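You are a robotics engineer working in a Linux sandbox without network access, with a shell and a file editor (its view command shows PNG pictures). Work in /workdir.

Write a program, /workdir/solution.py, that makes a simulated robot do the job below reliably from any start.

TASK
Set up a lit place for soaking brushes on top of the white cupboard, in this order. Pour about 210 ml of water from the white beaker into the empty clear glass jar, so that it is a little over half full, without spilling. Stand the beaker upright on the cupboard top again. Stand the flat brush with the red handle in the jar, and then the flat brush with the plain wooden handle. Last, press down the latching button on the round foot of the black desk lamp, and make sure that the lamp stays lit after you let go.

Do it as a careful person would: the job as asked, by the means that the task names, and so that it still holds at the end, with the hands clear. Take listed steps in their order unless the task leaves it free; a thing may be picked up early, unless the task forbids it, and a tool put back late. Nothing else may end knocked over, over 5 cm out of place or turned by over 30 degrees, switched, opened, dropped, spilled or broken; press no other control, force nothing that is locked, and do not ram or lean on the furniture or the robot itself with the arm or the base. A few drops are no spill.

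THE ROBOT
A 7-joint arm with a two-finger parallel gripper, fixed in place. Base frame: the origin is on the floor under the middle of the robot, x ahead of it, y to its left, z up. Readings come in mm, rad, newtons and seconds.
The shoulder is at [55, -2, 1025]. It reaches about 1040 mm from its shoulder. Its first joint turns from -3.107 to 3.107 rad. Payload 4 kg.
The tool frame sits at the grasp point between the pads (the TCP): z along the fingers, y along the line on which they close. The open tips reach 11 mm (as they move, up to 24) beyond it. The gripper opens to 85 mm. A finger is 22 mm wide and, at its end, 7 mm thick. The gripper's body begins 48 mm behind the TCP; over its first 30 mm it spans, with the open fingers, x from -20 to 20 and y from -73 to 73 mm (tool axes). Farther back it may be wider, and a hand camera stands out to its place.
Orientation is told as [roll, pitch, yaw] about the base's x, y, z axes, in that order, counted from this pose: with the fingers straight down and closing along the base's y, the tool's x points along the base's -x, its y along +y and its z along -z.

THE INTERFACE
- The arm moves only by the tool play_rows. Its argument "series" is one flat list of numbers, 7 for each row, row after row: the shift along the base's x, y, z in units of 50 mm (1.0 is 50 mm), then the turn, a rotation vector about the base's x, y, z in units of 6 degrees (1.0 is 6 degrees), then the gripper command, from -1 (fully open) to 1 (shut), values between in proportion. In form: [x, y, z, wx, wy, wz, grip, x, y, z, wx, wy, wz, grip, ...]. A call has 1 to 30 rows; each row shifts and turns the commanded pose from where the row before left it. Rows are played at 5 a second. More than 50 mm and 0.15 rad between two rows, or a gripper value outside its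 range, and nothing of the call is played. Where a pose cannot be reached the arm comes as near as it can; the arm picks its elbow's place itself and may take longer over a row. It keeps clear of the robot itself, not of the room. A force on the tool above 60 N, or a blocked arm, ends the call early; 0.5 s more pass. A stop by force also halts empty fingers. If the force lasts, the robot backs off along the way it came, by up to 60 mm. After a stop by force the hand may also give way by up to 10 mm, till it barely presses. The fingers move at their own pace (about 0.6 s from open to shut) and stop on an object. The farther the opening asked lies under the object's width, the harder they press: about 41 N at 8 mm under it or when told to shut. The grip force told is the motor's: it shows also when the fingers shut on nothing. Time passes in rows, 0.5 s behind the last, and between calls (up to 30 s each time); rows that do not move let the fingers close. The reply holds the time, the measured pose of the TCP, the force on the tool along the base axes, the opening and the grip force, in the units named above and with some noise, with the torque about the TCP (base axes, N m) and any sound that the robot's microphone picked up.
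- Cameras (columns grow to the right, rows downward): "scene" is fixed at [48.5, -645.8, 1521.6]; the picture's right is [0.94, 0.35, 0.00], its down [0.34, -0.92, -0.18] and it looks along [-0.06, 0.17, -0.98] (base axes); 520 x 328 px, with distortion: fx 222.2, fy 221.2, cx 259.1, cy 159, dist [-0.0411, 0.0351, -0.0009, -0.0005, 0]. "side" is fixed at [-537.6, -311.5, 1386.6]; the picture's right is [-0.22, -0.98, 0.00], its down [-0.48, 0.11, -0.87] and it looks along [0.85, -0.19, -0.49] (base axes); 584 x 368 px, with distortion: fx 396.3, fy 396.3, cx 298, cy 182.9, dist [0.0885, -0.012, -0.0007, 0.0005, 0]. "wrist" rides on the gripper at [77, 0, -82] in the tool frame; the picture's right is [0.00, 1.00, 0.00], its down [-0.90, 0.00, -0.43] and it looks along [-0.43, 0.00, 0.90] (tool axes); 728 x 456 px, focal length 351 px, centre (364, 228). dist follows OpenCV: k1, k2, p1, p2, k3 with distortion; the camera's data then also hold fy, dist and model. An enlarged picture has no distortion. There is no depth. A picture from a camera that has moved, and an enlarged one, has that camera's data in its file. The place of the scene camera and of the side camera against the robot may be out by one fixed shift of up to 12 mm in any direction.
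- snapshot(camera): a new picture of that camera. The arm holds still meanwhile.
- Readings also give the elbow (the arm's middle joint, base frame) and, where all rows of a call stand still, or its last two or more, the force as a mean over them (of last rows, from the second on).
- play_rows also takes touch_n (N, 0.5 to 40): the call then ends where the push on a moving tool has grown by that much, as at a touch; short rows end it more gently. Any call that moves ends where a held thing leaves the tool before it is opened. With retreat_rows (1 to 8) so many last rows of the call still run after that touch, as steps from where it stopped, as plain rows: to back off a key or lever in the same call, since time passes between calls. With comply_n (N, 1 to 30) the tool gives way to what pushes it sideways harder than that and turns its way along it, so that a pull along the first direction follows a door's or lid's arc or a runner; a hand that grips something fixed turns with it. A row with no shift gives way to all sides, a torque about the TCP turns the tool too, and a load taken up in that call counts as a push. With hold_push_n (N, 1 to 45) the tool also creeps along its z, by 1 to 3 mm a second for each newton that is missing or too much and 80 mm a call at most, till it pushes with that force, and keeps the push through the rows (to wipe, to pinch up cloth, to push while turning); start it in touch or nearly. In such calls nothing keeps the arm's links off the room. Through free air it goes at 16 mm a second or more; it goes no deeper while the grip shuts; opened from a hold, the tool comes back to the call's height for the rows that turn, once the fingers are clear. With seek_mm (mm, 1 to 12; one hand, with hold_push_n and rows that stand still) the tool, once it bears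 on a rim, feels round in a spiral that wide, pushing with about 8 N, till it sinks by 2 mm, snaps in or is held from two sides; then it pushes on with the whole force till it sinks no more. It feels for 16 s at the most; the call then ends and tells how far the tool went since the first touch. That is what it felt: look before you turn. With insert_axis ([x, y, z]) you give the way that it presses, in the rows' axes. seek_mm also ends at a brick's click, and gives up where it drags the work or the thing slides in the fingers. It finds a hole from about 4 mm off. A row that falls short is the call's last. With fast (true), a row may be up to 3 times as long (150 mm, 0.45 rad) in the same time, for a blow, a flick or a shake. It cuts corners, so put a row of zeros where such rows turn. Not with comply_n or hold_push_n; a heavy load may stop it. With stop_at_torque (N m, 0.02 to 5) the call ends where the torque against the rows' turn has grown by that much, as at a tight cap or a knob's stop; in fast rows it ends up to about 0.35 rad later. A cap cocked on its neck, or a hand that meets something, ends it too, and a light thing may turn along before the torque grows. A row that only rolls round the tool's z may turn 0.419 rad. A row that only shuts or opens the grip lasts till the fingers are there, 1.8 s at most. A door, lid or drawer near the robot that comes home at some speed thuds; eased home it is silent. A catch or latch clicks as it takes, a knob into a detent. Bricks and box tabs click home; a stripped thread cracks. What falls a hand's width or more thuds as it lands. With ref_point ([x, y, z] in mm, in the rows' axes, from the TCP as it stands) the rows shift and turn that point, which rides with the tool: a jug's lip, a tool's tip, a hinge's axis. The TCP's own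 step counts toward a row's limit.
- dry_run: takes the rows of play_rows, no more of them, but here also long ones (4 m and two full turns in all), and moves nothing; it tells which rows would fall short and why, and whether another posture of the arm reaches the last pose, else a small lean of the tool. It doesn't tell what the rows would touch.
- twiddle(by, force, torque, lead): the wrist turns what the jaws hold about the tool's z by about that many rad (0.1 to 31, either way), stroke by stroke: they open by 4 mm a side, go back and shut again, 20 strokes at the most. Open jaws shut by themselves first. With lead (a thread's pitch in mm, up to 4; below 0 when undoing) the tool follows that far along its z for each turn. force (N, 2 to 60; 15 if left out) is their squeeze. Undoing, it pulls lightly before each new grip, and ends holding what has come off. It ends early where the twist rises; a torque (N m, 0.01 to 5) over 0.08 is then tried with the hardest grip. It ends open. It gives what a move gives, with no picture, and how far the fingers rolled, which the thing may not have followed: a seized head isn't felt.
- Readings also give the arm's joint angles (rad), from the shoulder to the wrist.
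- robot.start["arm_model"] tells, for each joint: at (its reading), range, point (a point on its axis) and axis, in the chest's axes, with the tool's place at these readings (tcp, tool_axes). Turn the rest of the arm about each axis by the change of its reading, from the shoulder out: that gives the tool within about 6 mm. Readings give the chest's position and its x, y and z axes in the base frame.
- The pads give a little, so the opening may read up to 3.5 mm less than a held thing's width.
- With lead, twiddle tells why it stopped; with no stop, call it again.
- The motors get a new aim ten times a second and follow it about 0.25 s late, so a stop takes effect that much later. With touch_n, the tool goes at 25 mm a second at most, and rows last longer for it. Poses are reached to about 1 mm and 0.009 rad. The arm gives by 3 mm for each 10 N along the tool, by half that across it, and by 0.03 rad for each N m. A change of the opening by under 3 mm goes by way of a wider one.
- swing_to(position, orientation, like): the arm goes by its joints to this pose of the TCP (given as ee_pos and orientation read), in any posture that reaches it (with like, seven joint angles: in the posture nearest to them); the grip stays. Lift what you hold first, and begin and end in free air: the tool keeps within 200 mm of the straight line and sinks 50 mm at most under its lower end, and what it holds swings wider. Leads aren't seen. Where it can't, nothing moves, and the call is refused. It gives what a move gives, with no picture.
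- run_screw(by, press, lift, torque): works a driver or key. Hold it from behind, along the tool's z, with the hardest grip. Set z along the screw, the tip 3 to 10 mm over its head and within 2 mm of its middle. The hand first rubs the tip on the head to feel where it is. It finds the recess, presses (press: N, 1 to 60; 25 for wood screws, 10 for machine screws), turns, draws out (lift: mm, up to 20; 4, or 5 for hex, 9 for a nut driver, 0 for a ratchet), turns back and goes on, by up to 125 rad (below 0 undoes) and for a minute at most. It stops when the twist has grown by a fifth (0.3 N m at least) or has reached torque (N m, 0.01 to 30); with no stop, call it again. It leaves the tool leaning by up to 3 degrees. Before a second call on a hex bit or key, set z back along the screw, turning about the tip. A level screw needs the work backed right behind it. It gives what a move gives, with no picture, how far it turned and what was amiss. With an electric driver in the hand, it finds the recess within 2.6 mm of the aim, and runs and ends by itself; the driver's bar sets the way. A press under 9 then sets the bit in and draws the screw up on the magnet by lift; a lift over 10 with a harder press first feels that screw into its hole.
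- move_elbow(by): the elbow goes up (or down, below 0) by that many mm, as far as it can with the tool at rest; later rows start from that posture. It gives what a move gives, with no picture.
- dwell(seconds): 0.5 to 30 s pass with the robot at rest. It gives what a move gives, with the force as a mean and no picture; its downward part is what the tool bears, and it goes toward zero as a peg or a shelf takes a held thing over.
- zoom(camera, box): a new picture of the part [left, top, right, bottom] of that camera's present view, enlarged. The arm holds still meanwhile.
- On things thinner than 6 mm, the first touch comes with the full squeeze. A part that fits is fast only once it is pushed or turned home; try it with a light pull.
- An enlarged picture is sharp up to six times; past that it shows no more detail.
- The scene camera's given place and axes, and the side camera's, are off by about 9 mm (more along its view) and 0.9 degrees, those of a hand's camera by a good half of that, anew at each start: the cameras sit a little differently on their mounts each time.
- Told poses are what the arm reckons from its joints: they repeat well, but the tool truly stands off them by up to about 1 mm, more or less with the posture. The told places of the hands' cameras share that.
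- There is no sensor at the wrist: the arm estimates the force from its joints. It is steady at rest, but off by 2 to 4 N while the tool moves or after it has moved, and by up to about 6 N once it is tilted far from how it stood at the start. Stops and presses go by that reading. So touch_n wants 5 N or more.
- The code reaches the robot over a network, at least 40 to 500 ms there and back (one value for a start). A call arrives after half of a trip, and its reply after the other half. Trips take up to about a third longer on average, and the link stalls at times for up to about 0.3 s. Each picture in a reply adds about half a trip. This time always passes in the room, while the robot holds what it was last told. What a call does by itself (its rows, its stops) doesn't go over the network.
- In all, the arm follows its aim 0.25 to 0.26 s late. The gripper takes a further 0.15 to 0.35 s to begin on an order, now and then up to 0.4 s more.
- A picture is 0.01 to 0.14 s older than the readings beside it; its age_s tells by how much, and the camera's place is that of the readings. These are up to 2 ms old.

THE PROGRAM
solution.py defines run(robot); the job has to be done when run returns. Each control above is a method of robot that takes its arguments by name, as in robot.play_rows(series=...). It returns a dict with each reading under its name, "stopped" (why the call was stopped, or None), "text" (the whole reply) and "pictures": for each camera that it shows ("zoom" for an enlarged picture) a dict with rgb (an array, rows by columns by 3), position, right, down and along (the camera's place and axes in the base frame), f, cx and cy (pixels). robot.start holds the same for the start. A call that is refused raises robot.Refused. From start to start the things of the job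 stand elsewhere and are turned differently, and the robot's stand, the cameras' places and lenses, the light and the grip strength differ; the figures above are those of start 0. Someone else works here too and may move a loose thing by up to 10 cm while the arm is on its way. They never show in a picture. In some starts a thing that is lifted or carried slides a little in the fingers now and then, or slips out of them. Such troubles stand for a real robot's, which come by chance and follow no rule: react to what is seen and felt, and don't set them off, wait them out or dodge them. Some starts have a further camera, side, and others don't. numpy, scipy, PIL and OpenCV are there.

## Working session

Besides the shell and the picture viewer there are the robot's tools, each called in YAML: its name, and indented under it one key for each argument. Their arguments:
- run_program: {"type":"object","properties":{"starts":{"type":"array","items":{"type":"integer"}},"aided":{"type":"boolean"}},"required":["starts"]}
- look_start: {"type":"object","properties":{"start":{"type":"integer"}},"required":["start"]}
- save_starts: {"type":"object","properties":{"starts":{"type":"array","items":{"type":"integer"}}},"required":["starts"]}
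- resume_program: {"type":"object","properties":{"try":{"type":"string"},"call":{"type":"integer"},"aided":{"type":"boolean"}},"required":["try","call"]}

Start 0 reads:
clock: 0.0
ee_pos: [74.2, -369.1, 1155.5]
orientation: [0.0, 0.0, 0.0]
contact_force: [0.0, 0.0, 0.0]
ft_torque: [0.0, 0.0, 0.0]
opening: 85.1
gripper_force: 0.0
joint angles: [-1.244, 0.129, 0.349, 1.375, -0.044, 1.644, -1.555]
elbow: [72.9, -55.1, 1442.0]
chest position: [-0.0, 0.2, 1024.9]
chest axes: [[1.0, -0.0002, 0.0], [0.0002, 1.0, 0.0], [0.0, 0.0, 1.0]]
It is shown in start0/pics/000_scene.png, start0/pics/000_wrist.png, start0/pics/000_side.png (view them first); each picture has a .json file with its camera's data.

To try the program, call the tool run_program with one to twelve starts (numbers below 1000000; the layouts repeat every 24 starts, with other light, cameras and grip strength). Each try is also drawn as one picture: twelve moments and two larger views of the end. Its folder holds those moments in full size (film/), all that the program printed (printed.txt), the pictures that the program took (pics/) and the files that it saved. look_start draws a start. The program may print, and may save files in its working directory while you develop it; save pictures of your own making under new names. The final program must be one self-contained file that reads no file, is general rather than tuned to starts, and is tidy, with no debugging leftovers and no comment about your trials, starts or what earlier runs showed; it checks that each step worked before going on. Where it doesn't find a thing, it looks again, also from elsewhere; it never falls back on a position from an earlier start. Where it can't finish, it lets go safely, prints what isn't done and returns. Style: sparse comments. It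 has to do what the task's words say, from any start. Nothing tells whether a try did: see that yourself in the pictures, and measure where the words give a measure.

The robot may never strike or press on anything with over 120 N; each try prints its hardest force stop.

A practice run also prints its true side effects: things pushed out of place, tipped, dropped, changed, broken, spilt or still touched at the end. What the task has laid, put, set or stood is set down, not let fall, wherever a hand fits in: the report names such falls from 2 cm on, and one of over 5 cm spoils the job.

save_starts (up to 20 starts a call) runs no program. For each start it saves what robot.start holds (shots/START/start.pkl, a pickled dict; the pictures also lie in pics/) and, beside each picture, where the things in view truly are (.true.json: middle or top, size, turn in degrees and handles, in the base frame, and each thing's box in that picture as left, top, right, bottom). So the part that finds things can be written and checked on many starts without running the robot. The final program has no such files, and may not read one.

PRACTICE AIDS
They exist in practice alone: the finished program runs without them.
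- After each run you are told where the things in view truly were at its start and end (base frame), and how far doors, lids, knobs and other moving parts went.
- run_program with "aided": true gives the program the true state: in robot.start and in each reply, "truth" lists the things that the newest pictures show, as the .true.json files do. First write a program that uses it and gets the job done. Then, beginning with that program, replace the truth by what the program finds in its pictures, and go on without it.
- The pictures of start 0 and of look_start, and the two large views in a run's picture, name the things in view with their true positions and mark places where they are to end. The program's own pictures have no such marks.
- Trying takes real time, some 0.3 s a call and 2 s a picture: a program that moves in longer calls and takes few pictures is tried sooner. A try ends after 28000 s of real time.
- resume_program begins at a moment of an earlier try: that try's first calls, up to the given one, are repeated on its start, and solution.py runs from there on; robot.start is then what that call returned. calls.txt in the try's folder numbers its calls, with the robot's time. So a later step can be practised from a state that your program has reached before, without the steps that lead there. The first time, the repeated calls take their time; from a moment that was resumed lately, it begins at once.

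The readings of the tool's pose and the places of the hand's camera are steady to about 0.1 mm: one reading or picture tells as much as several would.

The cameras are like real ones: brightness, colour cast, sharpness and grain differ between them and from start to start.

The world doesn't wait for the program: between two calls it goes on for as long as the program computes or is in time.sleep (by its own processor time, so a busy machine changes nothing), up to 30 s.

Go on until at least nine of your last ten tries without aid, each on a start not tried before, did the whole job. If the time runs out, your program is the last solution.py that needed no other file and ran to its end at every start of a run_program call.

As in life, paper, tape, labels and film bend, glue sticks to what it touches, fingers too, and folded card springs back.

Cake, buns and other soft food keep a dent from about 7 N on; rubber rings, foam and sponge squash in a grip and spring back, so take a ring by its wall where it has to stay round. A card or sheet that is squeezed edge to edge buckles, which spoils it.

```bash
cd /workdir; ls -laR . | head -50; cat start0/pics/*.json; nproc; free -g; python3 -c "import cv2, scipy, numpy; print(cv2.__version__, scipy.__version__, numpy.__version__)"; pip list 2>/dev/null
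```

```text
.:
total 16
drwxr-xr-x  4 agent agent 4096 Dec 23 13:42 .
drwxr-xr-x 22 root  root  4096 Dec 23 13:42 ..
drwxr-xr-x  2 agent agent 4096 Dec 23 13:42 pics
drwxr-xr-x  3 agent agent 4096 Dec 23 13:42 start0

./pics:
total 8
drwxr-xr-x 2 agent agent 4096 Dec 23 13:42 .
drwxr-xr-x 4 agent agent 4096 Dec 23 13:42 ..

./start0:
total 12
drwxr-xr-x 3 agent agent 4096 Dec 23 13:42 .
drwxr-xr-x 4 agent agent 4096 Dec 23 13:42 ..
drwxr-xr-x 2 agent agent 4096 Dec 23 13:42 pics

./start0/pics:
total 916
drwxr-xr-x 2 agent agent   4096 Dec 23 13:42 .
drwxr-xr-x 3 agent agent   4096 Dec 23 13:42 ..
-rw-r--r-- 1 agent agent    273 Jan  1  1970 000_scene.json
-rw-r--r-- 1 agent agent 244977 Jan  1  1970 000_scene.png
-rw-r--r-- 1 agent agent    276 Jan  1  1970 000_side.json
-rw-r--r-- 1 agent agent 302541 Jan  1  1970 000_side.png
-rw-r--r-- 1 agent agent    193 Jan  1  1970 000_wrist.json
-rw-r--r-- 1 agent agent 365266 Jan  1  1970 000_wrist.png
{"position": [48.5, -645.8, 1521.6], "right": [0.9385, 0.3453, 0.0], "down": [0.3396, -0.9232, -0.1801], "along": [-0.0622, 0.169, -0.9836], "f": 222.2, "cx": 259.1, "cy": 159.0, "fy": 221.2, "dist": [-0.0411, 0.0351, -0.0009, -0.0005, 0], "model": "radial", "age_s": 0.07}{"position": [-537.6, -311.5, 1386.6], "right": [-0.2214, -0.9752, 0.0], "down": [-0.4788, 0.1087, -0.8712], "along": [0.8496, -0.1929, -0.491], "f": 396.3, "cx": 298.0, "cy": 182.9, "fy": 396.3, "dist": [0.0885, -0.012, -0.0007, 0.0005, 0], "model": "radial", "age_s": 0.078}{"position": [-3.1, -368.4, 1236.0], "right": [-0.0008, 1.0, 0.0006], "down": [0.9034, 0.0004, 0.4288], "along": [0.4288, 0.0009, -0.9034], "f": 351.1, "cx": 364.0, "cy": 228.0, "age_s": 0.029}2
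               total        used        free      shared  buff/cache   available
Mem:               3           0           3           0           0           3
Swap:              0           0           0
4.12.0 1.16.1 2.3.5
```

View /workdir/start0/pics/000_scene.png

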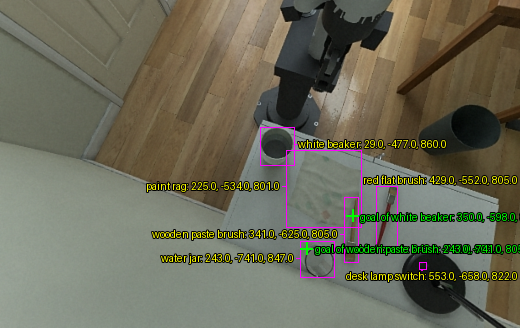

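View /workdir/start0/pics/000_wrist.png

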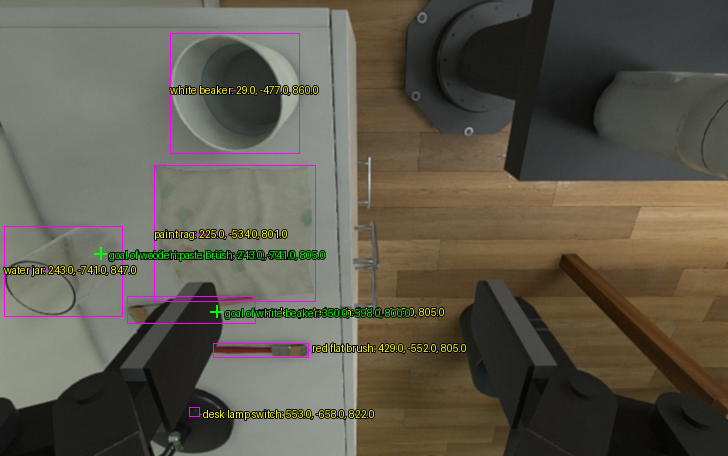

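View /workdir/start0/pics/000_side.png

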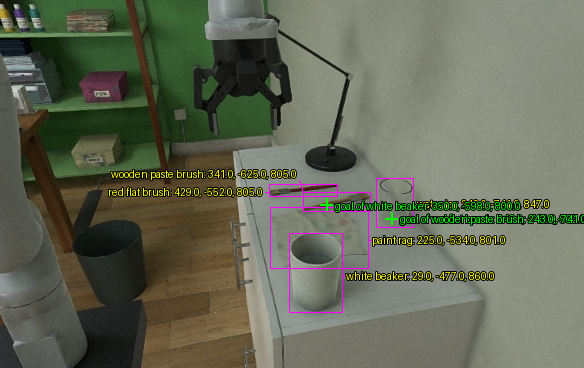

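save_starts:
  starts: [0,1,2,3,4,5,6,7,8,9,10,11,12,13,14,15,16,17,18,19]

```text
shots/0: start.pkl, pics/000_scene.true.json, pics/000_wrist.true.json, pics/000_side.true.json
shots/1: start.pkl, pics/000_scene.true.json, pics/000_wrist.true.json, pics/000_side.true.json
shots/2: start.pkl, pics/000_scene.true.json, pics/000_wrist.true.json, pics/000_side.true.json
shots/3: start.pkl, pics/000_scene.true.json, pics/000_wrist.true.json, pics/000_side.true.json
shots/4: start.pkl, pics/000_scene.true.json, pics/000_wrist.true.json, pics/000_side.true.json
shots/5: start.pkl, pics/000_scene.true.json, pics/000_wrist.true.json, pics/000_side.true.json
shots/6: start.pkl, pics/000_scene.true.json, pics/000_wrist.true.json, pics/000_side.true.json
shots/7: start.pkl, pics/000_scene.true.json, pics/000_wrist.true.json, pics/000_side.true.json
shots/8: start.pkl, pics/000_scene.true.json, pics/000_wrist.true.json, pics/000_side.true.json
shots/9: start.pkl, pics/000_scene.true.json, pics/000_wrist.true.json, pics/000_side.true.json
shots/10: start.pkl, pics/000_scene.true.json, pics/000_wrist.true.json, pics/000_side.true.json
shots/11: start.pkl, pics/000_scene.true.json, pics/000_wrist.true.json, pics/000_side.true.json
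shots/12: start.pkl, pics/000_scene.true.json, pics/000_wrist.true.json, pics/000_side.true.json
shots/13: start.pkl, pics/000_scene.true.json, pics/000_wrist.true.json, pics/000_side.true.json
shots/14: start.pkl, pics/000_scene.true.json, pics/000_wrist.true.json, pics/000_side.true.json
shots/15: start.pkl, pics/000_scene.true.json, pics/000_wrist.true.json, pics/000_side.true.json
shots/16: start.pkl, pics/000_scene.true.json, pics/000_wrist.true.json, pics/000_side.true.json
shots/17: start.pkl, pics/000_scene.true.json, pics/000_wrist.true.json, pics/000_side.true.json
shots/18: start.pkl, pics/000_scene.true.json, pics/000_wrist.true.json, pics/000_side.true.json
shots/19: start.pkl, pics/000_scene.true.json, pics/000_wrist.true.json, pics/000_side.true.json
```

save_starts:
  starts: [20,21,22,23]

```text
shots/20: start.pkl, pics/000_scene.true.json, pics/000_wrist.true.json, pics/000_side.true.json
shots/21: start.pkl, pics/000_scene.true.json, pics/000_wrist.true.json, pics/000_side.true.json
shots/22: start.pkl, pics/000_scene.true.json, pics/000_wrist.true.json, pics/000_side.true.json
shots/23: start.pkl, pics/000_scene.true.json, pics/000_wrist.true.json, pics/000_side.true.json
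```

```bash
cd /workdir; ls -R shots/0; cat shots/0/pics/000_scene.true.json; echo; cat shots/0/pics/000_wrist.true.json; echo; python3 -c "
import pickle, numpy as np
s=pickle.load(open('shots/0/start.pkl','rb'))
for k,v in s.items():
    if k=='pictures':
        for c,p in v.items():
            print(c,{a:(b.shape if a=='rgb' else b) for a,b in p.items()})
    else: print(k,v)
"
```

```text
shots/0:
pics
start.pkl

shots/0/pics:
000_scene.json
000_scene.png
000_scene.true.json
000_side.json
000_side.png
000_side.true.json
000_wrist.json
000_wrist.png
000_wrist.true.json
{"time_s": 0.0, "things": [{"name": "white beaker", "centre": [29.0, -477.0, 860.0], "size": [96.0, 94.0, 120.0], "yaw": -25.0, "tilt": 0, "foot_top_z": [800.0, 920.0], "box": [260, 127, 294, 165]}, {"name": "water jar", "centre": [243.0, -741.0, 847.0], "size": [78.0, 78.0, 95.0], "yaw": -20.0, "tilt": 0, "foot_top_z": [800.0, 895.0], "box": [300, 241, 334, 277]}, {"name": "supply cupboard top", "top": [350.0, -598.0, 800.0], "size": [790.0, 390.0], "yaw": 180.0}, {"name": "red flat brush", "centre": [429.0, -552.0, 805.0], "size": [200.0, 24.0, 10.0], "yaw": 89.0, "tilt": 0, "foot_top_z": [800.0, 810.0], "box": [376, 186, 397, 247]}, {"name": "water jar", "top": [243.0, -741.0, 805.0], "size": [54.0, 54.0], "yaw": -20.0}, {"name": "wooden paste brush", "centre": [341.0, -625.0, 805.0], "size": [200.0, 30.0, 10.0], "yaw": -81.0, "tilt": 1, "foot_top_z": [799.0, 812.0], "box": [344, 197, 358, 262]}, {"name": "desk lamp switch", "centre": [553.0, -658.0, 822.0], "handles": [[553.0, -658.0, 825.0]], "moves": "slides", "axis": [0.0, 0.0, -1.0], "now": -0.0, "shut_open": [0.0, 2.0], "box": [419, 262, 426, 269]}, {"name": "paint rag", "centre": [225.0, -534.0, 801.0], "corners": [[316.0, -630.0, 802.0],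 [318.0, -435.0, 802.0], [121.0, -432.0, 801.0], [120.0, -627.0, 801.0]], "top_z": 804.0, "own_corners": [[121.0, -432.0, 801.0], [120.0, -627.0, 801.0], [316.0, -630.0, 802.0], [318.0, -435.0, 802.0]], "lies_open": 1.0, "box": [286, 150, 361, 227]}]}
{"time_s": 0.0, "things": [{"name": "white beaker", "centre": [29.0, -477.0, 860.0], "size": [96.0, 94.0, 120.0], "yaw": -25.0, "tilt": 0, "foot_top_z": [800.0, 920.0], "box": [170, 33, 299, 153]}, {"name": "water jar", "centre": [243.0, -741.0, 847.0], "size": [78.0, 78.0, 95.0], "yaw": -20.0, "tilt": 0, "foot_top_z": [800.0, 895.0], "box": [4, 226, 122, 316]}, {"name": "supply cupboard top", "top": [350.0, -598.0, 800.0], "size": [790.0, 390.0], "yaw": 180.0}, {"name": "red flat brush", "centre": [429.0, -552.0, 805.0], "size": [200.0, 24.0, 10.0], "yaw": 89.0, "tilt": 0, "foot_top_z": [800.0, 810.0], "box": [213, 343, 308, 357]}, {"name": "water jar", "top": [243.0, -741.0, 805.0], "size": [54.0, 54.0], "yaw": -20.0}, {"name": "wooden paste brush", "centre": [341.0, -625.0, 805.0], "size": [200.0, 30.0, 10.0], "yaw": -81.0, "tilt": 1, "foot_top_z": [799.0, 812.0], "box": [127, 296, 255, 323]}, {"name": "desk lamp switch", "centre": [553.0, -658.0, 822.0], "handles": [[553.0, -658.0, 825.0]], "moves": "slides", "axis": [0.0, 0.0, -1.0], "now": -0.0, "shut_open": [0.0, 2.0], "box": [189, 407, 199, 416]}, {"name": "paint rag", "centre": [225.0, -534.0, 801.0], "corners": [[316.0, -630.0, 802.0], [318.0, -435.0, 802.0], [121.0, -432.0, 801.0], [120.0, -627.0, 801.0]], "top_z": 804.0, "own_corners": [[121.0, -432.0, 801.0], [120.0, -627.0, 801.0], [316.0, -630.0, 802.0], [318.0, -435.0, 802.0]], "lies_open": 1.0, "box": [154, 165, 315, 301]}]}
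stopped None
text clock: 0.0
ee_pos: [74.2, -369.1, 1155.5]
orientation: [0.0, 0.0, 0.0]
contact_force: [0.0, 0.0, 0.0]
ft_torque: [0.0, 0.0, 0.0]
opening: 85.1
gripper_force: 0.0
joint angles: [-1.244, 0.129, 0.349, 1.375, -0.044, 1.644, -1.555]
elbow: [72.9, -55.1, 1442.0]
chest position: [-0.0, 0.2, 1024.9]
chest axes: [[1.0, -0.0002, 0.0], [0.0002, 1.0, 0.0], [0.0, 0.0, 1.0]]
clock 0.0
ee_pos [74.2, -369.1, 1155.5]
orientation [0.0, 0.0, 0.0]
contact_force [0.0, 0.0, 0.0]
ft_torque [0.0, 0.0, 0.0]
opening 85.1
gripper_force 0.0
joint angles [-1.244, 0.129, 0.349, 1.375, -0.044, 1.644, -1.555]
elbow [72.9, -55.1, 1442.0]
chest position [-0.0, 0.2, 1024.9]
chest axes [[1.0, -0.0002, 0.0], [0.0002, 1.0, 0.0], [0.0, 0.0, 1.0]]
scene {'position': array([  48.5, -645.8, 1521.6]), 'right': array([0.9385, 0.3453, 0.    ]), 'down': array([ 0.3396, -0.9232, -0.1801]), 'along': array([-0.0622,  0.169 , -0.9836]), 'f': 222.2, 'cx': 259.1, 'cy': 159.0, 'fy': 221.2, 'dist': array([-0.0411,  0.0351, -0.0009, -0.0005,  0.    ]), 'model': 'radial', 'age_s': 0.07, 'rgb': (328, 520, 3)}
wrist {'position': array([  -3.1, -368.4, 1236. ]), 'right': array([-8.e-04,  1.e+00,  6.e-04]), 'down': array([9.034e-01, 4.000e-04, 4.288e-01]), 'along': array([ 4.288e-01,  9.000e-04, -9.034e-01]), 'f': 351.1, 'cx': 364.0, 'cy': 228.0, 'age_s': 0.029, 'rgb': (456, 728, 3)}
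side {'position': array([-537.6, -311.5, 1386.6]), 'right': array([-0.2214, -0.9752,  0.    ]), 'down': array([-0.4788,  0.1087, -0.8712]), 'along': array([ 0.8496, -0.1929, -0.491 ]), 'f': 396.3, 'cx': 298.0, 'cy': 182.9, 'fy': 396.3, 'dist': array([ 0.0885, -0.012 , -0.0007,  0.0005,  0.    ]), 'model': 'radial', 'age_s': 0.078, 'rgb': (368, 584, 3)}
arm_model {'at': [-1.24442, 0.12933, 0.34854, 1.37497, -0.04416, 1.64462, -1.55456], 'range': [[-3.05433, 3.05433], [-2.19911, 2.19911], [-3.05433, 3.05433], [0.03491, 2.53073], [-3.05433, 3.05433], [-2.04204, 2.04204], [-3.05433, 3.05433]], 'point': [[60.0, 0.0, -128.4], [54.9, -1.7, 0.0], [57.6, -29.5, 208.6], [72.6, -55.3, 417.0], [75.6, -263.2, 432.1], [74.1, -368.9, 440.0], [74.3, -368.9, 272.5]], 'axis': [[0.0, 0.0, 1.0], [0.9472, 0.3206, 0.0], [-0.0413, 0.1221, -0.9917], [0.9988, -0.0195, -0.044], [0.0162, 0.9971, -0.0741], [0.9999, -0.0162, 0.0], [0.0, 0.0003, 1.0]], 'slides': [False, False, False, False, False, False, False], 'tcp': [74.3, -368.9, 130.5], 'tool_axes': [[-1.0, 0.0, 0.0], [0.0, 1.0, -0.0003], [0.0, -0.0003, -1.0]]}
```

```bash
cd /workdir; cat > summ.py <<'E'
import pickle, json, glob, sys, numpy as np
for i in range(24):
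    s=pickle.load(open(f'shots/{i}/start.pkl','rb'))
    T={}
    for f in glob.glob(f'shots/{i}/pics/*.true.json'):
        for t in json.load(open(f))['things']:
            T[t['name']+('_top' if 'top' in t else '')]=t
    print(i, 'ee',s['ee_pos'],s['orientation'],'chest',s['chest position'], list(s['pictures']), s['joint angles'])
    for c,p in s['pictures'].items():
        if c!='wrist': print('    ',c,p['position'],p['along'],p['f'],p['rgb'].shape)
    for k in sorted(T):
        t=T[k]
        print('    ',k,t.get('centre',t.get('top')),t.get('size'),t.get('yaw'))
E
python3 summ.py
```

```text
0 ee [74.2, -369.1, 1155.5] [0.0, 0.0, 0.0] chest [-0.0, 0.2, 1024.9] ['scene', 'wrist', 'side'] [-1.244, 0.129, 0.349, 1.375, -0.044, 1.644, -1.555]
     scene [  48.5 -645.8 1521.6] [-0.0622  0.169  -0.9836] 222.2 (328, 520, 3)
     side [-537.6 -311.5 1386.6] [ 0.8496 -0.1929 -0.491 ] 396.3 (368, 584, 3)
     desk lamp switch [553.0, -658.0, 822.0] None None
     paint rag [225.0, -534.0, 801.0] None None
     red flat brush [429.0, -552.0, 805.0] [200.0, 24.0, 10.0] 89.0
     supply cupboard top_top [350.0, -598.0, 800.0] [790.0, 390.0] 180.0
     water jar [243.0, -741.0, 847.0] [78.0, 78.0, 95.0] -20.0
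     water jar_top [243.0, -741.0, 805.0] [54.0, 54.0] -20.0
     white beaker [29.0, -477.0, 860.0] [96.0, 94.0, 120.0] -25.0
     wooden paste brush [341.0, -625.0, 805.0] [200.0, 30.0, 10.0] -81.0
1 ee [373.2, -48.3, 1152.4] [-0.002, -0.001, 0.001] chest [0.0, 0.0, 1024.7] ['scene', 'wrist', 'side'] [-2.154, -0.497, -1.229, 1.487, -0.482, 1.805, -2.293]
     scene [  67.8 -493.9 1369.9] [ 0.7175  0.2446 -0.6522] 225.7 (328, 520, 3)
     side [-205.5 -754.9 1248. ] [ 0.7711  0.535  -0.3452] 398.4 (368, 584, 3)
     desk lamp switch [786.0, -144.0, 822.0] None None
     paint rag [466.0, -289.0, 801.0] None None
     red flat brush [615.0, -72.0, 805.0] [200.0, 24.0, 10.0] 137.0
     supply cupboard top_top [600.0, -246.0, 800.0] [790.0, 390.0] -135.0
     water jar [555.0, -496.0, 847.0] [78.0, 78.0, 95.0] -101.0
     water jar_top [555.0, -496.0, 805.0] [54.0, 54.0] -101.0
     white beaker [447.0, -575.0, 860.0] [96.0, 94.0, 120.0] 49.0
     wooden paste brush [629.0, -355.0, 805.0] [200.0, 30.0, 10.0] -46.0
2 ee [103.7, -361.9, 1106.1] [0.0, 0.0, -0.001] chest [-0.2, -0.1, 1024.9] ['scene', 'wrist', 'side'] [-1.44, 0.122, 0.017, 1.534, -0.002, 1.485, -1.686]
     scene [ 390.9  632.1 1371.5] [-0.3683 -0.7238 -0.5835] 270.2 (328, 520, 3)
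     side [-555.5 -537.8 1303.5] [ 0.9064  0.1729 -0.3855] 462.5 (368, 584, 3)
     desk lamp switch [603.0, -558.0, 822.0] None None
     paint rag [275.0, -434.0, 801.0] None None
     red flat brush [504.0, -543.0, 805.0] [200.0, 24.0, 10.0] -98.0
     supply cupboard top_top [400.0, -498.0, 800.0] [790.0, 390.0] 180.0
     water jar [95.0, -426.0, 847.0] [78.0, 78.0, 95.0] 135.0
     water jar_top [95.0, -426.0, 805.0] [54.0, 54.0] 135.0
     white beaker [56.0, -640.0, 860.0] [96.0, 94.0, 120.0] 12.0
     wooden paste brush [273.0, -590.0, 805.0] [200.0, 30.0, 10.0] 85.0
3 ee [154.2, -343.5, 1143.8] [0.0, 0.0, 0.002] chest [0.0, 0.0, 1024.9] ['scene', 'wrist', 'side'] [-1.307, 0.099, 0.002, 1.44, 0.0, 1.602, -1.833]
     scene [  61.4 -641.8 1525.6] [ 0.4618  0.33   -0.8233] 247.2 (328, 520, 3)
     side [ 589.8  743.  1155.1] [ 0.0298 -0.9858 -0.165 ] 487.5 (368, 584, 3)
     desk lamp switch [786.0, -144.0, 822.0] None None
     red flat brush [573.0, -120.0, 805.0] [200.0, 24.0, 10.0] -45.0
     supply cupboard top_top [600.0, -246.0, 800.0] [790.0, 390.0] -135.0
     water jar [578.0, -457.0, 847.0] [78.0, 78.0, 95.0] 2.0
     water jar_top [578.0, -457.0, 805.0] [54.0, 54.0] 2.0
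     white beaker [383.0, -505.0, 860.0] [96.0, 94.0, 120.0] 106.0
     wooden paste brush [613.0, -290.0, 805.0] [200.0, 30.0, 10.0] 127.0
4 ee [181.6, -329.5, 1133.7] [0.0, 0.0, 0.0] chest [-0.2, 0.0, 1024.8] ['scene', 'wrist', 'side'] [-1.22, 0.087, 0.002, 1.485, 0.0, 1.567, -1.92]
     scene [ 393.9 -487.5 1356.9] [-0.1889  0.3888 -0.9018] 183.5 (328, 520, 3)
     side [-544.5 -558.2 1310.8] [ 0.8954  0.2058 -0.3948] 464.5 (368, 584, 3)
     desk lamp switch [603.0, -558.0, 822.0] None None
     paint rag [275.0, -434.0, 801.0] None None
     red flat brush [471.0, -467.0, 805.0] [200.0, 24.0, 10.0] 109.0
     supply cupboard top_top [400.0, -498.0, 800.0] [790.0, 390.0] 180.0
     water jar [145.0, -621.0, 847.0] [78.0, 78.0, 95.0] 152.0
     water jar_top [145.0, -621.0, 805.0] [54.0, 54.0] 152.0
     white beaker [67.0, -451.0, 860.0] [96.0, 94.0, 120.0] 47.0
     wooden paste brush [366.0, -640.0, 805.0] [200.0, 30.0, 10.0] 10.0
5 ee [378.7, -266.1, 1105.6] [0.0, 0.0, 0.001] chest [-0.1, -0.1, 1024.7] ['scene', 'wrist', 'side'] [-0.393, 0.248, 0.414, 1.396, -0.099, 1.518, -2.34]
     scene [  68.1 -646.6 1369.4] [ 0.732   0.1399 -0.6668] 233.5 (328, 520, 3)
     side [-339.3 -479.9 1377.4] [ 0.8486  0.1718 -0.5004] 403.3 (368, 584, 3)
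     desk lamp switch [750.0, -180.0, 822.0] None None
     paint rag [431.0, -324.0, 801.0] None None
     red flat brush [654.0, -180.0, 805.0] [200.0, 24.0, 10.0] 137.0
     supply cupboard top_top [564.0, -281.0, 800.0] [790.0, 390.0] -135.0
     water jar [424.0, -561.0, 847.0] [78.0, 78.0, 95.0] 127.0
     water jar_top [424.0, -561.0, 805.0] [54.0, 54.0] 127.0
     white beaker [265.0, -460.0, 860.0] [96.0, 94.0, 120.0] -1.0
     wooden paste brush [651.0, -368.0, 805.0] [200.0, 30.0, 10.0] -109.0
6 ee [314.2, -207.1, 1199.7] [0.0, -0.002, 0.0] chest [-0.2, -0.1, 1024.8] ['scene', 'wrist', 'side'] [-0.264, 0.038, 0.456, 1.33, -0.019, 1.775, -2.428]
     scene [  67.1 -645.2 1528.7] [ 0.6897  0.1935 -0.6978] 263.4 (328, 520, 3)
     side [ -39.8 -767.6 1399.1] [ 0.6217  0.5628 -0.5447] 428.1 (368, 584, 3)
     desk lamp switch [821.0, -109.0, 822.0] None None
     paint rag [502.0, -254.0, 801.0] None None
     red flat brush [608.0, -85.0, 805.0] [200.0, 24.0, 10.0] -45.0
     supply cupboard top_top [635.0, -210.0, 800.0] [790.0, 390.0] -135.0
     water jar [538.0, -529.0, 847.0] [78.0, 78.0, 95.0] 51.0
     water jar_top [538.0, -529.0, 805.0] [54.0, 54.0] 51.0
     white beaker [392.0, -418.0, 860.0] [96.0, 94.0, 120.0] -11.0
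     wooden paste brush [578.0, -125.0, 805.0] [200.0, 30.0, 10.0] 137.0
7 ee [170.5, -335.2, 1169.4] [0.0, 0.0, 0.002] chest [0.3, 0.1, 1024.8] ['scene', 'wrist', 'side'] [-0.84, 0.093, 0.478, 1.374, -0.044, 1.686, -1.831]
     scene [  56.5 -632.9 1369.3] [ 0.2611  0.6932 -0.6718] 257.0 (328, 520, 3)
     side [-708.2 -583.3 1344.3] [ 0.895   0.3015 -0.3288] 487.5 (368, 584, 3)
     desk lamp switch [680.0, -38.0, 822.0] None None
     paint rag [360.0, -183.0, 801.0] None None
     red flat brush [590.0, -141.0, 805.0] [200.0, 24.0, 10.0] 129.0
     supply cupboard top_top [494.0, -140.0, 800.0] [790.0, 390.0] -135.0
     water jar [335.0, -453.0, 847.0] [78.0, 78.0, 95.0] 13.0
     water jar_top [335.0, -453.0, 805.0] [54.0, 54.0] 13.0
     white beaker [228.0, -372.0, 860.0] [96.0, 94.0, 120.0] -3.0
     wooden paste brush [482.0, -255.0, 806.0] [200.0, 30.0, 10.0] 125.0
8 ee [-17.9, -375.4, 1106.2] [0.0, 0.0, 0.0] chest [-0.1, 0.1, 1024.8] ['scene', 'wrist', 'side'] [-1.765, 0.168, 0.017, 1.48, -0.002, 1.494, -1.36]
     scene [ 224.7 -494.9 1522.2] [ 0.1892  0.2058 -0.9601] 213.8 (328, 520, 3)
     side [ 580.7  441.3 1386.6] [-0.263  -0.8779 -0.4   ] 487.5 (368, 584, 3)
     desk lamp switch [603.0, -558.0, 822.0] None None
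     paint rag [275.0, -434.0, 801.0] None None
     red flat brush [466.0, -481.0, 805.0] [200.0, 24.0, 10.0] -71.0
     supply cupboard top_top [400.0, -498.0, 800.0] [790.0, 390.0] 180.0
     water jar [209.0, -627.0, 847.0] [78.0, 78.0, 95.0] -168.0
     water jar_top [209.0, -627.0, 805.0] [54.0, 54.0] -168.0
     white beaker [62.0, -482.0, 860.0] [96.0, 94.0, 120.0] 166.0
     wooden paste brush [349.0, -590.0, 805.0] [200.0, 30.0, 10.0] -80.0
9 ee [375.4, -26.7, 1161.9] [0.0, 0.0, 0.002] chest [0.2, 0.1, 1024.8] ['scene', 'wrist', 'side'] [-2.129, -0.543, -1.178, 1.457, -0.524, 1.869, -2.3]
     scene [  66.  -497.2 1527.3] [ 0.6456  0.1142 -0.7551] 221.6 (328, 520, 3)
     side [-132.6 -835.6 1269.5] [ 0.5758  0.7356 -0.3568] 423.8 (368, 584, 3)
     desk lamp [697.0, 10.0, 1028.0] [170.0, 374.0, 456.0] -135.0
     desk lamp switch [715.0, -74.0, 822.0] None None
     paint rag [396.0, -218.0, 801.0] None None
     red flat brush [545.0, -60.0, 805.0] [200.0, 24.0, 10.0] -35.0
     supply cupboard top_top [529.0, -175.0, 800.0] [790.0, 390.0] -135.0
     water jar [492.0, -370.0, 847.0] [78.0, 78.0, 95.0] -137.0
     water jar_top [492.0, -370.0, 805.0] [54.0, 54.0] -137.0
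     white beaker [290.0, -427.0, 860.0] [96.0, 94.0, 120.0] 91.0
     wooden paste brush [621.0, -262.0, 805.0] [200.0, 30.0, 10.0] -161.0
10 ee [109.0, -360.1, 1137.0] [0.0, 0.0, 0.0] chest [-0.1, -0.0, 1024.9] ['scene', 'wrist', 'side'] [-1.435, 0.117, 0.007, 1.442, 0.0, 1.583, -1.702]
     scene [ 224.9 -491.4 1523.3] [ 0.1992  0.3481 -0.916 ] 241.6 (328, 520, 3)
     side [-437.8 -364.6 1341.5] [ 0.8865  0.1093 -0.4496] 400.7 (368, 584, 3)
     paint rag [360.0, -254.0, 801.0] None None
     red flat brush [567.0, -106.0, 805.0] [200.0, 24.0, 10.0] -53.0
     supply cupboard top_top [494.0, -211.0, 800.0] [790.0, 390.0] -135.0
     water jar [386.0, -509.0, 847.0] [78.0, 78.0, 95.0] -103.0
     water jar_top [386.0, -509.0, 805.0] [54.0, 54.0] -103.0
     white beaker [200.0, -355.0, 860.0] [96.0, 94.0, 120.0] 154.0
     wooden paste brush [519.0, -265.0, 805.0] [200.0, 30.0, 10.0] 107.0
11 ee [328.2, -185.0, 1209.9] [0.0, 0.0, -0.003] chest [-0.0, -0.0, 1024.7] ['scene', 'wrist', 'side'] [-0.009, 0.038, 0.641, 1.3, -0.023, 1.81, -2.501]
     scene [ 219.9 -492.6 1522.3] [-0.0029  0.2975 -0.9547] 197.5 (328, 520, 3)
     side [-527.6 -151.7 1333.1] [ 0.8363 -0.3107 -0.4517] 406.0 (368, 584, 3)
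     desk lamp switch [553.0, -558.0, 822.0] None None
     red flat brush [373.0, -404.0, 805.0] [200.0, 24.0, 10.0] 96.0
     supply cupboard top_top [350.0, -498.0, 800.0] [790.0, 390.0] 180.0
     water jar [49.0, -609.0, 847.0] [78.0, 78.0, 95.0] -42.0
     water jar_top [49.0, -609.0, 805.0] [54.0, 54.0] -42.0
     white beaker [33.0, -457.0, 860.0] [96.0, 94.0, 120.0] -162.0
     wooden paste brush [383.0, -586.0, 805.0] [200.0, 30.0, 10.0] -6.0
12 ee [141.0, -349.4, 1129.5] [-0.002, 0.0, -0.002] chest [0.0, 0.1, 1024.8] ['scene', 'wrist', 'side'] [-1.346, 0.103, 0.002, 1.48, 0.0, 1.555, -1.796]
     scene [  57.4 -494.9 1362.9] [ 0.2978  0.2038 -0.9326] 224.0 (328, 520, 3)
     side [-807.5 -100.2 1504. ] [ 0.8527 -0.2751 -0.4442] 487.5 (368, 584, 3)
     desk lamp switch [603.0, -558.0, 822.0] None None
     paint rag [275.0, -434.0, 801.0] None None
     red flat brush [488.0, -472.0, 805.0] [200.0, 24.0, 10.0] -120.0
     supply cupboard top_top [400.0, -498.0, 800.0] [790.0, 390.0] -180.0
     water jar [225.0, -647.0, 847.0] [78.0, 78.0, 95.0] -18.0
     water jar_top [225.0, -647.0, 805.0] [54.0, 54.0] -18.0
     white beaker [76.0, -599.0, 860.0] [96.0, 94.0, 120.0] 152.0
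     wooden paste brush [387.0, -485.0, 805.0] [200.0, 30.0, 10.0] 87.0
13 ee [287.7, -242.3, 1191.1] [0.0, 0.0, 0.002] chest [-0.0, 0.2, 1024.9] ['scene', 'wrist', 'side'] [-0.426, 0.047, 0.426, 1.349, -0.019, 1.749, -2.292]
     scene [  52.6 -485.1 1366.4] [ 0.1044  0.6019 -0.7917] 194.9 (328, 520, 3)
     side [-257.1 -614.1 1398.1] [ 0.6393  0.5683 -0.518 ] 457.0 (368, 584, 3)
     desk lamp switch [715.0, -3.0, 822.0] None None
     paint rag [396.0, -148.0, 801.0] None None
     red flat brush [561.0, -6.0, 805.0] [200.0, 24.0, 10.0] 145.0
     supply cupboard top_top [529.0, -104.0, 800.0] [790.0, 390.0] -135.0
     water jar [324.0, -392.0, 847.0] [78.0, 78.0, 95.0] -79.0
     white beaker [192.0, -228.0, 860.0] [96.0, 94.0, 120.0] -79.0
     wooden paste brush [595.0, -233.0, 805.0] [200.0, 30.0, 10.0] -124.0
14 ee [327.9, -184.0, 1204.6] [0.0, 0.0, 0.002] chest [0.0, 0.1, 1024.9] ['scene', 'wrist', 'side'] [-0.195, 0.035, 0.436, 1.318, -0.016, 1.792, -2.512]
     scene [  67.2 -500.3 1528.2] [ 0.6958 -0.0137 -0.7181] 197.5 (328, 520, 3)
     side [-217.9 -841.2 1241.1] [ 0.6354  0.7001 -0.3258] 414.8 (368, 584, 3)
     desk lamp switch [715.0, -144.0, 822.0] None None
     paint rag [396.0, -289.0, 801.0] None None
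     red flat brush [584.0, -191.0, 805.0] [200.0, 24.0, 10.0] -31.0
     supply cupboard top_top [529.0, -246.0, 800.0] [790.0, 390.0] -135.0
     water jar [342.0, -556.0, 847.0] [78.0, 78.0, 95.0] -12.0
     water jar_top [342.0, -556.0, 805.0] [54.0, 54.0] -12.0
     white beaker [209.0, -363.0, 860.0] [96.0, 94.0, 120.0] -65.0
     wooden paste brush [616.0, -364.0, 805.0] [200.0, 30.0, 10.0] 43.0
15 ee [258.3, -273.7, 1199.1] [0.0, -0.002, 0.002] chest [0.0, 0.1, 1024.8] ['scene', 'wrist', 'side'] [-0.443, 0.065, 0.562, 1.311, -0.037, 1.775, -2.143]
     scene [ 220.3 -494.3 1521.9] [ 0.0118  0.2307 -0.973 ] 251.1 (328, 520, 3)
     side [-540.2 -758.1 1499.4] [ 0.78    0.423  -0.4612] 487.5 (368, 584, 3)
     desk lamp switch [715.0, -74.0, 822.0] None None
     paint rag [396.0, -218.0, 801.0] None None
     red flat brush [565.0, -70.0, 805.0] [200.0, 24.0, 10.0] -21.0
     supply cupboard top_top [529.0, -175.0, 800.0] [790.0, 390.0] -135.0
     water jar [482.0, -377.0, 847.0] [78.0, 78.0, 95.0] -121.0
     water jar_top [482.0, -377.0, 805.0] [54.0, 54.0] -121.0
     white beaker [392.0, -496.0, 860.0] [96.0, 94.0, 120.0] 10.0
     wooden paste brush [615.0, -278.0, 805.0] [200.0, 30.0, 10.0] 64.0
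16 ee [376.4, -10.5, 1186.2] [0.0, -0.002, 0.0] chest [-0.1, 0.0, 1024.9] ['scene', 'wrist', 'side'] [1.881, -0.48, 1.208, 1.422, 0.468, 1.868, 2.573]
     scene [  68.7 -494.1 1370.9] [ 0.7541  0.2388 -0.6118] 215.2 (328, 520, 3)
     side [-490.3 -871.  1395.8] [ 0.7299  0.5742 -0.371 ] 487.5 (368, 584, 3)
     desk lamp switch [750.0, -39.0, 822.0] None None
     paint rag [431.0, -183.0, 801.0] None None
     red flat brush [588.0, -54.0, 805.0] [200.0, 24.0, 10.0] 116.0
     supply cupboard top_top [564.0, -140.0, 800.0] [790.0, 390.0] -135.0
     water jar [407.0, -479.0, 847.0] [78.0, 78.0, 95.0] 123.0
     water jar_top [407.0, -479.0, 805.0] [54.0, 54.0] 123.0
     white beaker [258.0, -269.0, 860.0] [96.0, 94.0, 120.0] -3.0
     wooden paste brush [553.0, -350.0, 805.0] [200.0, 30.0, 10.0] -168.0
17 ee [466.3, -28.2, 1106.2] [0.0, -0.002, 0.002] chest [-0.1, 0.1, 1024.9] ['scene', 'wrist', 'side'] [-2.393, -0.606, -1.546, 1.384, -0.616, 1.738, -2.407]
     scene [ 231.2 -489.9 1366.3] [ 0.4508  0.4079 -0.794 ] 220.3 (328, 520, 3)
     side [-410.7 -953.3 1401.2] [ 0.7466  0.5469 -0.3789] 487.5 (368, 584, 3)
     desk lamp [768.0, -60.0, 1028.0] [170.0, 374.0, 456.0] -135.0
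     desk lamp switch [786.0, -144.0, 822.0] None None
     paint rag [467.0, -289.0, 801.0] None None
     red flat brush [682.0, -211.0, 805.0] [200.0, 24.0, 10.0] -28.0
     supply cupboard top_top [600.0, -246.0, 800.0] [790.0, 390.0] -135.0
     water jar [594.0, -476.0, 847.0] [78.0, 78.0, 95.0] 11.0
     water jar_top [594.0, -476.0, 805.0] [54.0, 54.0] 11.0
     white beaker [407.0, -493.0, 860.0] [96.0, 94.0, 120.0] 171.0
     wooden paste brush [612.0, -294.0, 805.0] [200.0, 30.0, 10.0] 141.0
18 ee [247.3, -283.1, 1188.7] [0.002, 0.0, 0.0] chest [0.0, -0.1, 1024.8] ['scene', 'wrist', 'side'] [-0.604, 0.065, 0.428, 1.339, -0.028, 1.744, -2.115]
     scene [  64.6 -489.2 1369.2] [ 0.5901  0.4373 -0.6786] 252.4 (328, 520, 3)
     side [-687.6 -651.7 1435.4] [ 0.8684  0.3083 -0.3884] 487.5 (368, 584, 3)
     desk lamp switch [715.0, -74.0, 822.0] None None
     paint rag [396.0, -218.0, 801.0] None None
     red flat brush [479.0, -51.0, 805.0] [200.0, 24.0, 10.0] 115.0
     supply cupboard top_top [529.0, -175.0, 800.0] [790.0, 390.0] -135.0
     water jar [444.0, -435.0, 847.0] [78.0, 78.0, 95.0] 161.0
     water jar_top [444.0, -435.0, 805.0] [54.0, 54.0] 161.0
     white beaker [361.0, -517.0, 860.0] [96.0, 94.0, 120.0] 139.0
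     wooden paste brush [600.0, -237.0, 805.0] [200.0, 30.0, 10.0] 4.0
19 ee [398.2, -230.8, 1106.0] [0.0, -0.002, 0.0] chest [-0.0, 0.1, 1024.6] ['scene', 'wrist', 'side'] [-0.253, 0.234, 0.464, 1.415, -0.105, 1.515, -2.431]
     scene [  55.8 -494.2 1522.6] [ 0.2321  0.2322 -0.9446] 224.9 (328, 520, 3)
     side [-614.3 -320.  1273.9] [ 0.9303 -0.0717 -0.3597] 430.1 (368, 584, 3)
     desk lamp [600.0, -486.0, 1028.0] [170.0, 374.0, 456.0] 180.0
     desk lamp switch [553.0, -558.0, 822.0] None None
     paint rag [225.0, -434.0, 801.0] None None
     red flat brush [427.0, -535.0, 805.0] [200.0, 24.0, 10.0] 98.0
     supply cupboard top_top [350.0, -498.0, 800.0] [790.0, 390.0] 180.0
     water jar [88.0, -641.0, 847.0] [78.0, 78.0, 95.0] -95.0
     water jar_top [88.0, -641.0, 805.0] [54.0, 54.0] -95.0
     white beaker [-1.0, -381.0, 860.0] [96.0, 94.0, 120.0] 141.0
     wooden paste brush [323.0, -582.0, 805.0] [200.0, 30.0, 10.0] -107.0
20 ee [216.0, -308.2, 1151.8] [0.0, 0.0, 0.0] chest [0.0, 0.1, 1024.8] ['scene', 'wrist', 'side'] [-1.065, 0.073, 0.045, 1.443, -0.003, 1.625, -2.032]
     scene [ 411.1  632.3 1372.7] [ 0.4503 -0.7146 -0.5353] 257.1 (328, 520, 3)
     side [-347.6 -635.9 1288.3] [ 0.7496  0.5265 -0.4012] 387.6 (368, 584, 3)
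     desk lamp switch [644.0, -74.0, 822.0] None None
     paint rag [325.0, -218.0, 801.0] None None
     red flat brush [460.0, -83.0, 805.0] [200.0, 24.0, 10.0] -61.0
     supply cupboard top_top [458.0, -175.0, 800.0] [790.0, 390.0] -135.0
     water jar [438.0, -396.0, 847.0] [78.0, 78.0, 95.0] -65.0
     water jar_top [438.0, -396.0, 805.0] [54.0, 54.0] -65.0
     white beaker [170.0, -317.0, 860.0] [96.0, 94.0, 120.0] 155.0
     wooden paste brush [583.0, -230.0, 805.0] [200.0, 30.0, 10.0] 88.0
21 ee [312.0, -210.0, 1204.0] [0.0, 0.0, 0.0] chest [0.2, 0.1, 1024.7] ['scene', 'wrist', 'side'] [-0.278, 0.042, 0.452, 1.312, -0.019, 1.791, -2.416]
     scene [  68.7 -496.1 1370.2] [ 0.7536  0.1571 -0.6383] 183.5 (328, 520, 3)
     side [-254.8 -674.2 1315.1] [ 0.6362  0.6537 -0.4098] 444.1 (368, 584, 3)
     desk lamp switch [715.0, -3.0, 822.0] None None
     paint rag [396.0, -148.0, 801.0] None None
     red flat brush [578.0, -17.0, 805.0] [200.0, 24.0, 10.0] -31.0
     supply cupboard top_top [529.0, -105.0, 800.0] [790.0, 390.0] -135.0
     water jar [402.0, -370.0, 847.0] [78.0, 78.0, 95.0] -37.0
     water jar_top [402.0, -370.0, 805.0] [54.0, 54.0] -37.0
     white beaker [173.0, -249.0, 860.0] [96.0, 94.0, 120.0] 119.0
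     wooden paste brush [515.0, -260.0, 805.0] [200.0, 30.0, 10.0] -6.0
22 ee [120.0, -356.8, 1106.1] [0.0, 0.0, 0.002] chest [-0.0, 0.2, 1025.1] ['scene', 'wrist', 'side'] [-1.4, 0.115, 0.009, 1.543, -0.002, 1.484, -1.731]
     scene [ 223.6  480.4 1371.3] [ 0.1438 -0.7924 -0.5929] 254.6 (328, 520, 3)
     side [-153.9 -814.9 1295. ] [ 0.5318  0.7546 -0.3845] 440.5 (368, 584, 3)
     desk lamp switch [680.0, -38.0, 822.0] None None
     paint rag [360.0, -183.0, 801.0] None None
     red flat brush [473.0, -31.0, 805.0] [200.0, 24.0, 10.0] 177.0
     supply cupboard top_top [494.0, -140.0, 800.0] [790.0, 390.0] -135.0
     water jar [410.0, -378.0, 847.0] [78.0, 78.0, 95.0] 64.0
     water jar_top [410.0, -378.0, 805.0] [54.0, 54.0] 64.0
     white beaker [227.0, -370.0, 860.0] [96.0, 94.0, 120.0] 140.0
     wooden paste brush [576.0, -223.0, 805.0] [200.0, 30.0, 10.0] -115.0
23 ee [368.7, -74.2, 1195.3] [0.0, 0.0, 0.001] chest [-0.2, -0.0, 1024.8] ['scene', 'wrist', 'side'] [0.042, 0.014, 0.29, 1.368, -0.003, 1.761, -2.894]
     scene [  59.6 -489.4 1525.7] [ 0.3884  0.4272 -0.8165] 246.8 (328, 520, 3)
     side [ -297.8 -1150.7  1490.8] [ 0.5561  0.7052 -0.4398] 487.5 (368, 584, 3)
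     desk lamp switch [715.0, -144.0, 822.0] None None
     paint rag [396.0, -289.0, 801.0] None None
     red flat brush [545.0, -129.0, 805.0] [200.0, 24.0, 10.0] 149.0
     supply cupboard top_top [529.0, -246.0, 800.0] [790.0, 390.0] -135.0
     water jar [435.0, -549.0, 847.0] [78.0, 78.0, 95.0] 38.0
     water jar_top [435.0, -549.0, 805.0] [54.0, 54.0] 38.0
     white beaker [274.0, -483.0, 860.0] [96.0, 94.0, 120.0] 172.0
     wooden paste brush [542.0, -301.0, 806.0] [200.0, 30.0, 10.0] -33.0
```

```bash
cd /workdir; cat > mont.py <<'E'
import pickle, sys, numpy as np, cv2
from PIL import Image
def mont(ims, cols, w=None):
    H=max(i.shape[0] for i in ims); W=max(i.shape[1] for i in ims)
    rows=(len(ims)+cols-1)//cols
    M=np.zeros((rows*H,cols*W,3),np.uint8)
    for k,i in enumerate(ims):
        M[k//cols*H:k//cols*H+i.shape[0],k%cols*W:k%cols*W+i.shape[1]]=i
    return M
if __name__=='__main__':
    for cam in ['scene','wrist','side']:
        for b in range(2):
            ims=[]
            for i in range(12*b,12*b+12):
                s=pickle.load(open(f'shots/{i}/start.pkl','rb'))
                if cam in s['pictures']:
                    im=s['pictures'][cam]['rgb'].copy()
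                    cv2.putText(im,str(i),(5,25),0,0.8,(255,255,0),2)
                    ims.append(im)
            Image.fromarray(mont(ims,3)).save(f'pics/m_{cam}{b}.png')
E
python3 mont.py
```

```text
(no output)
```

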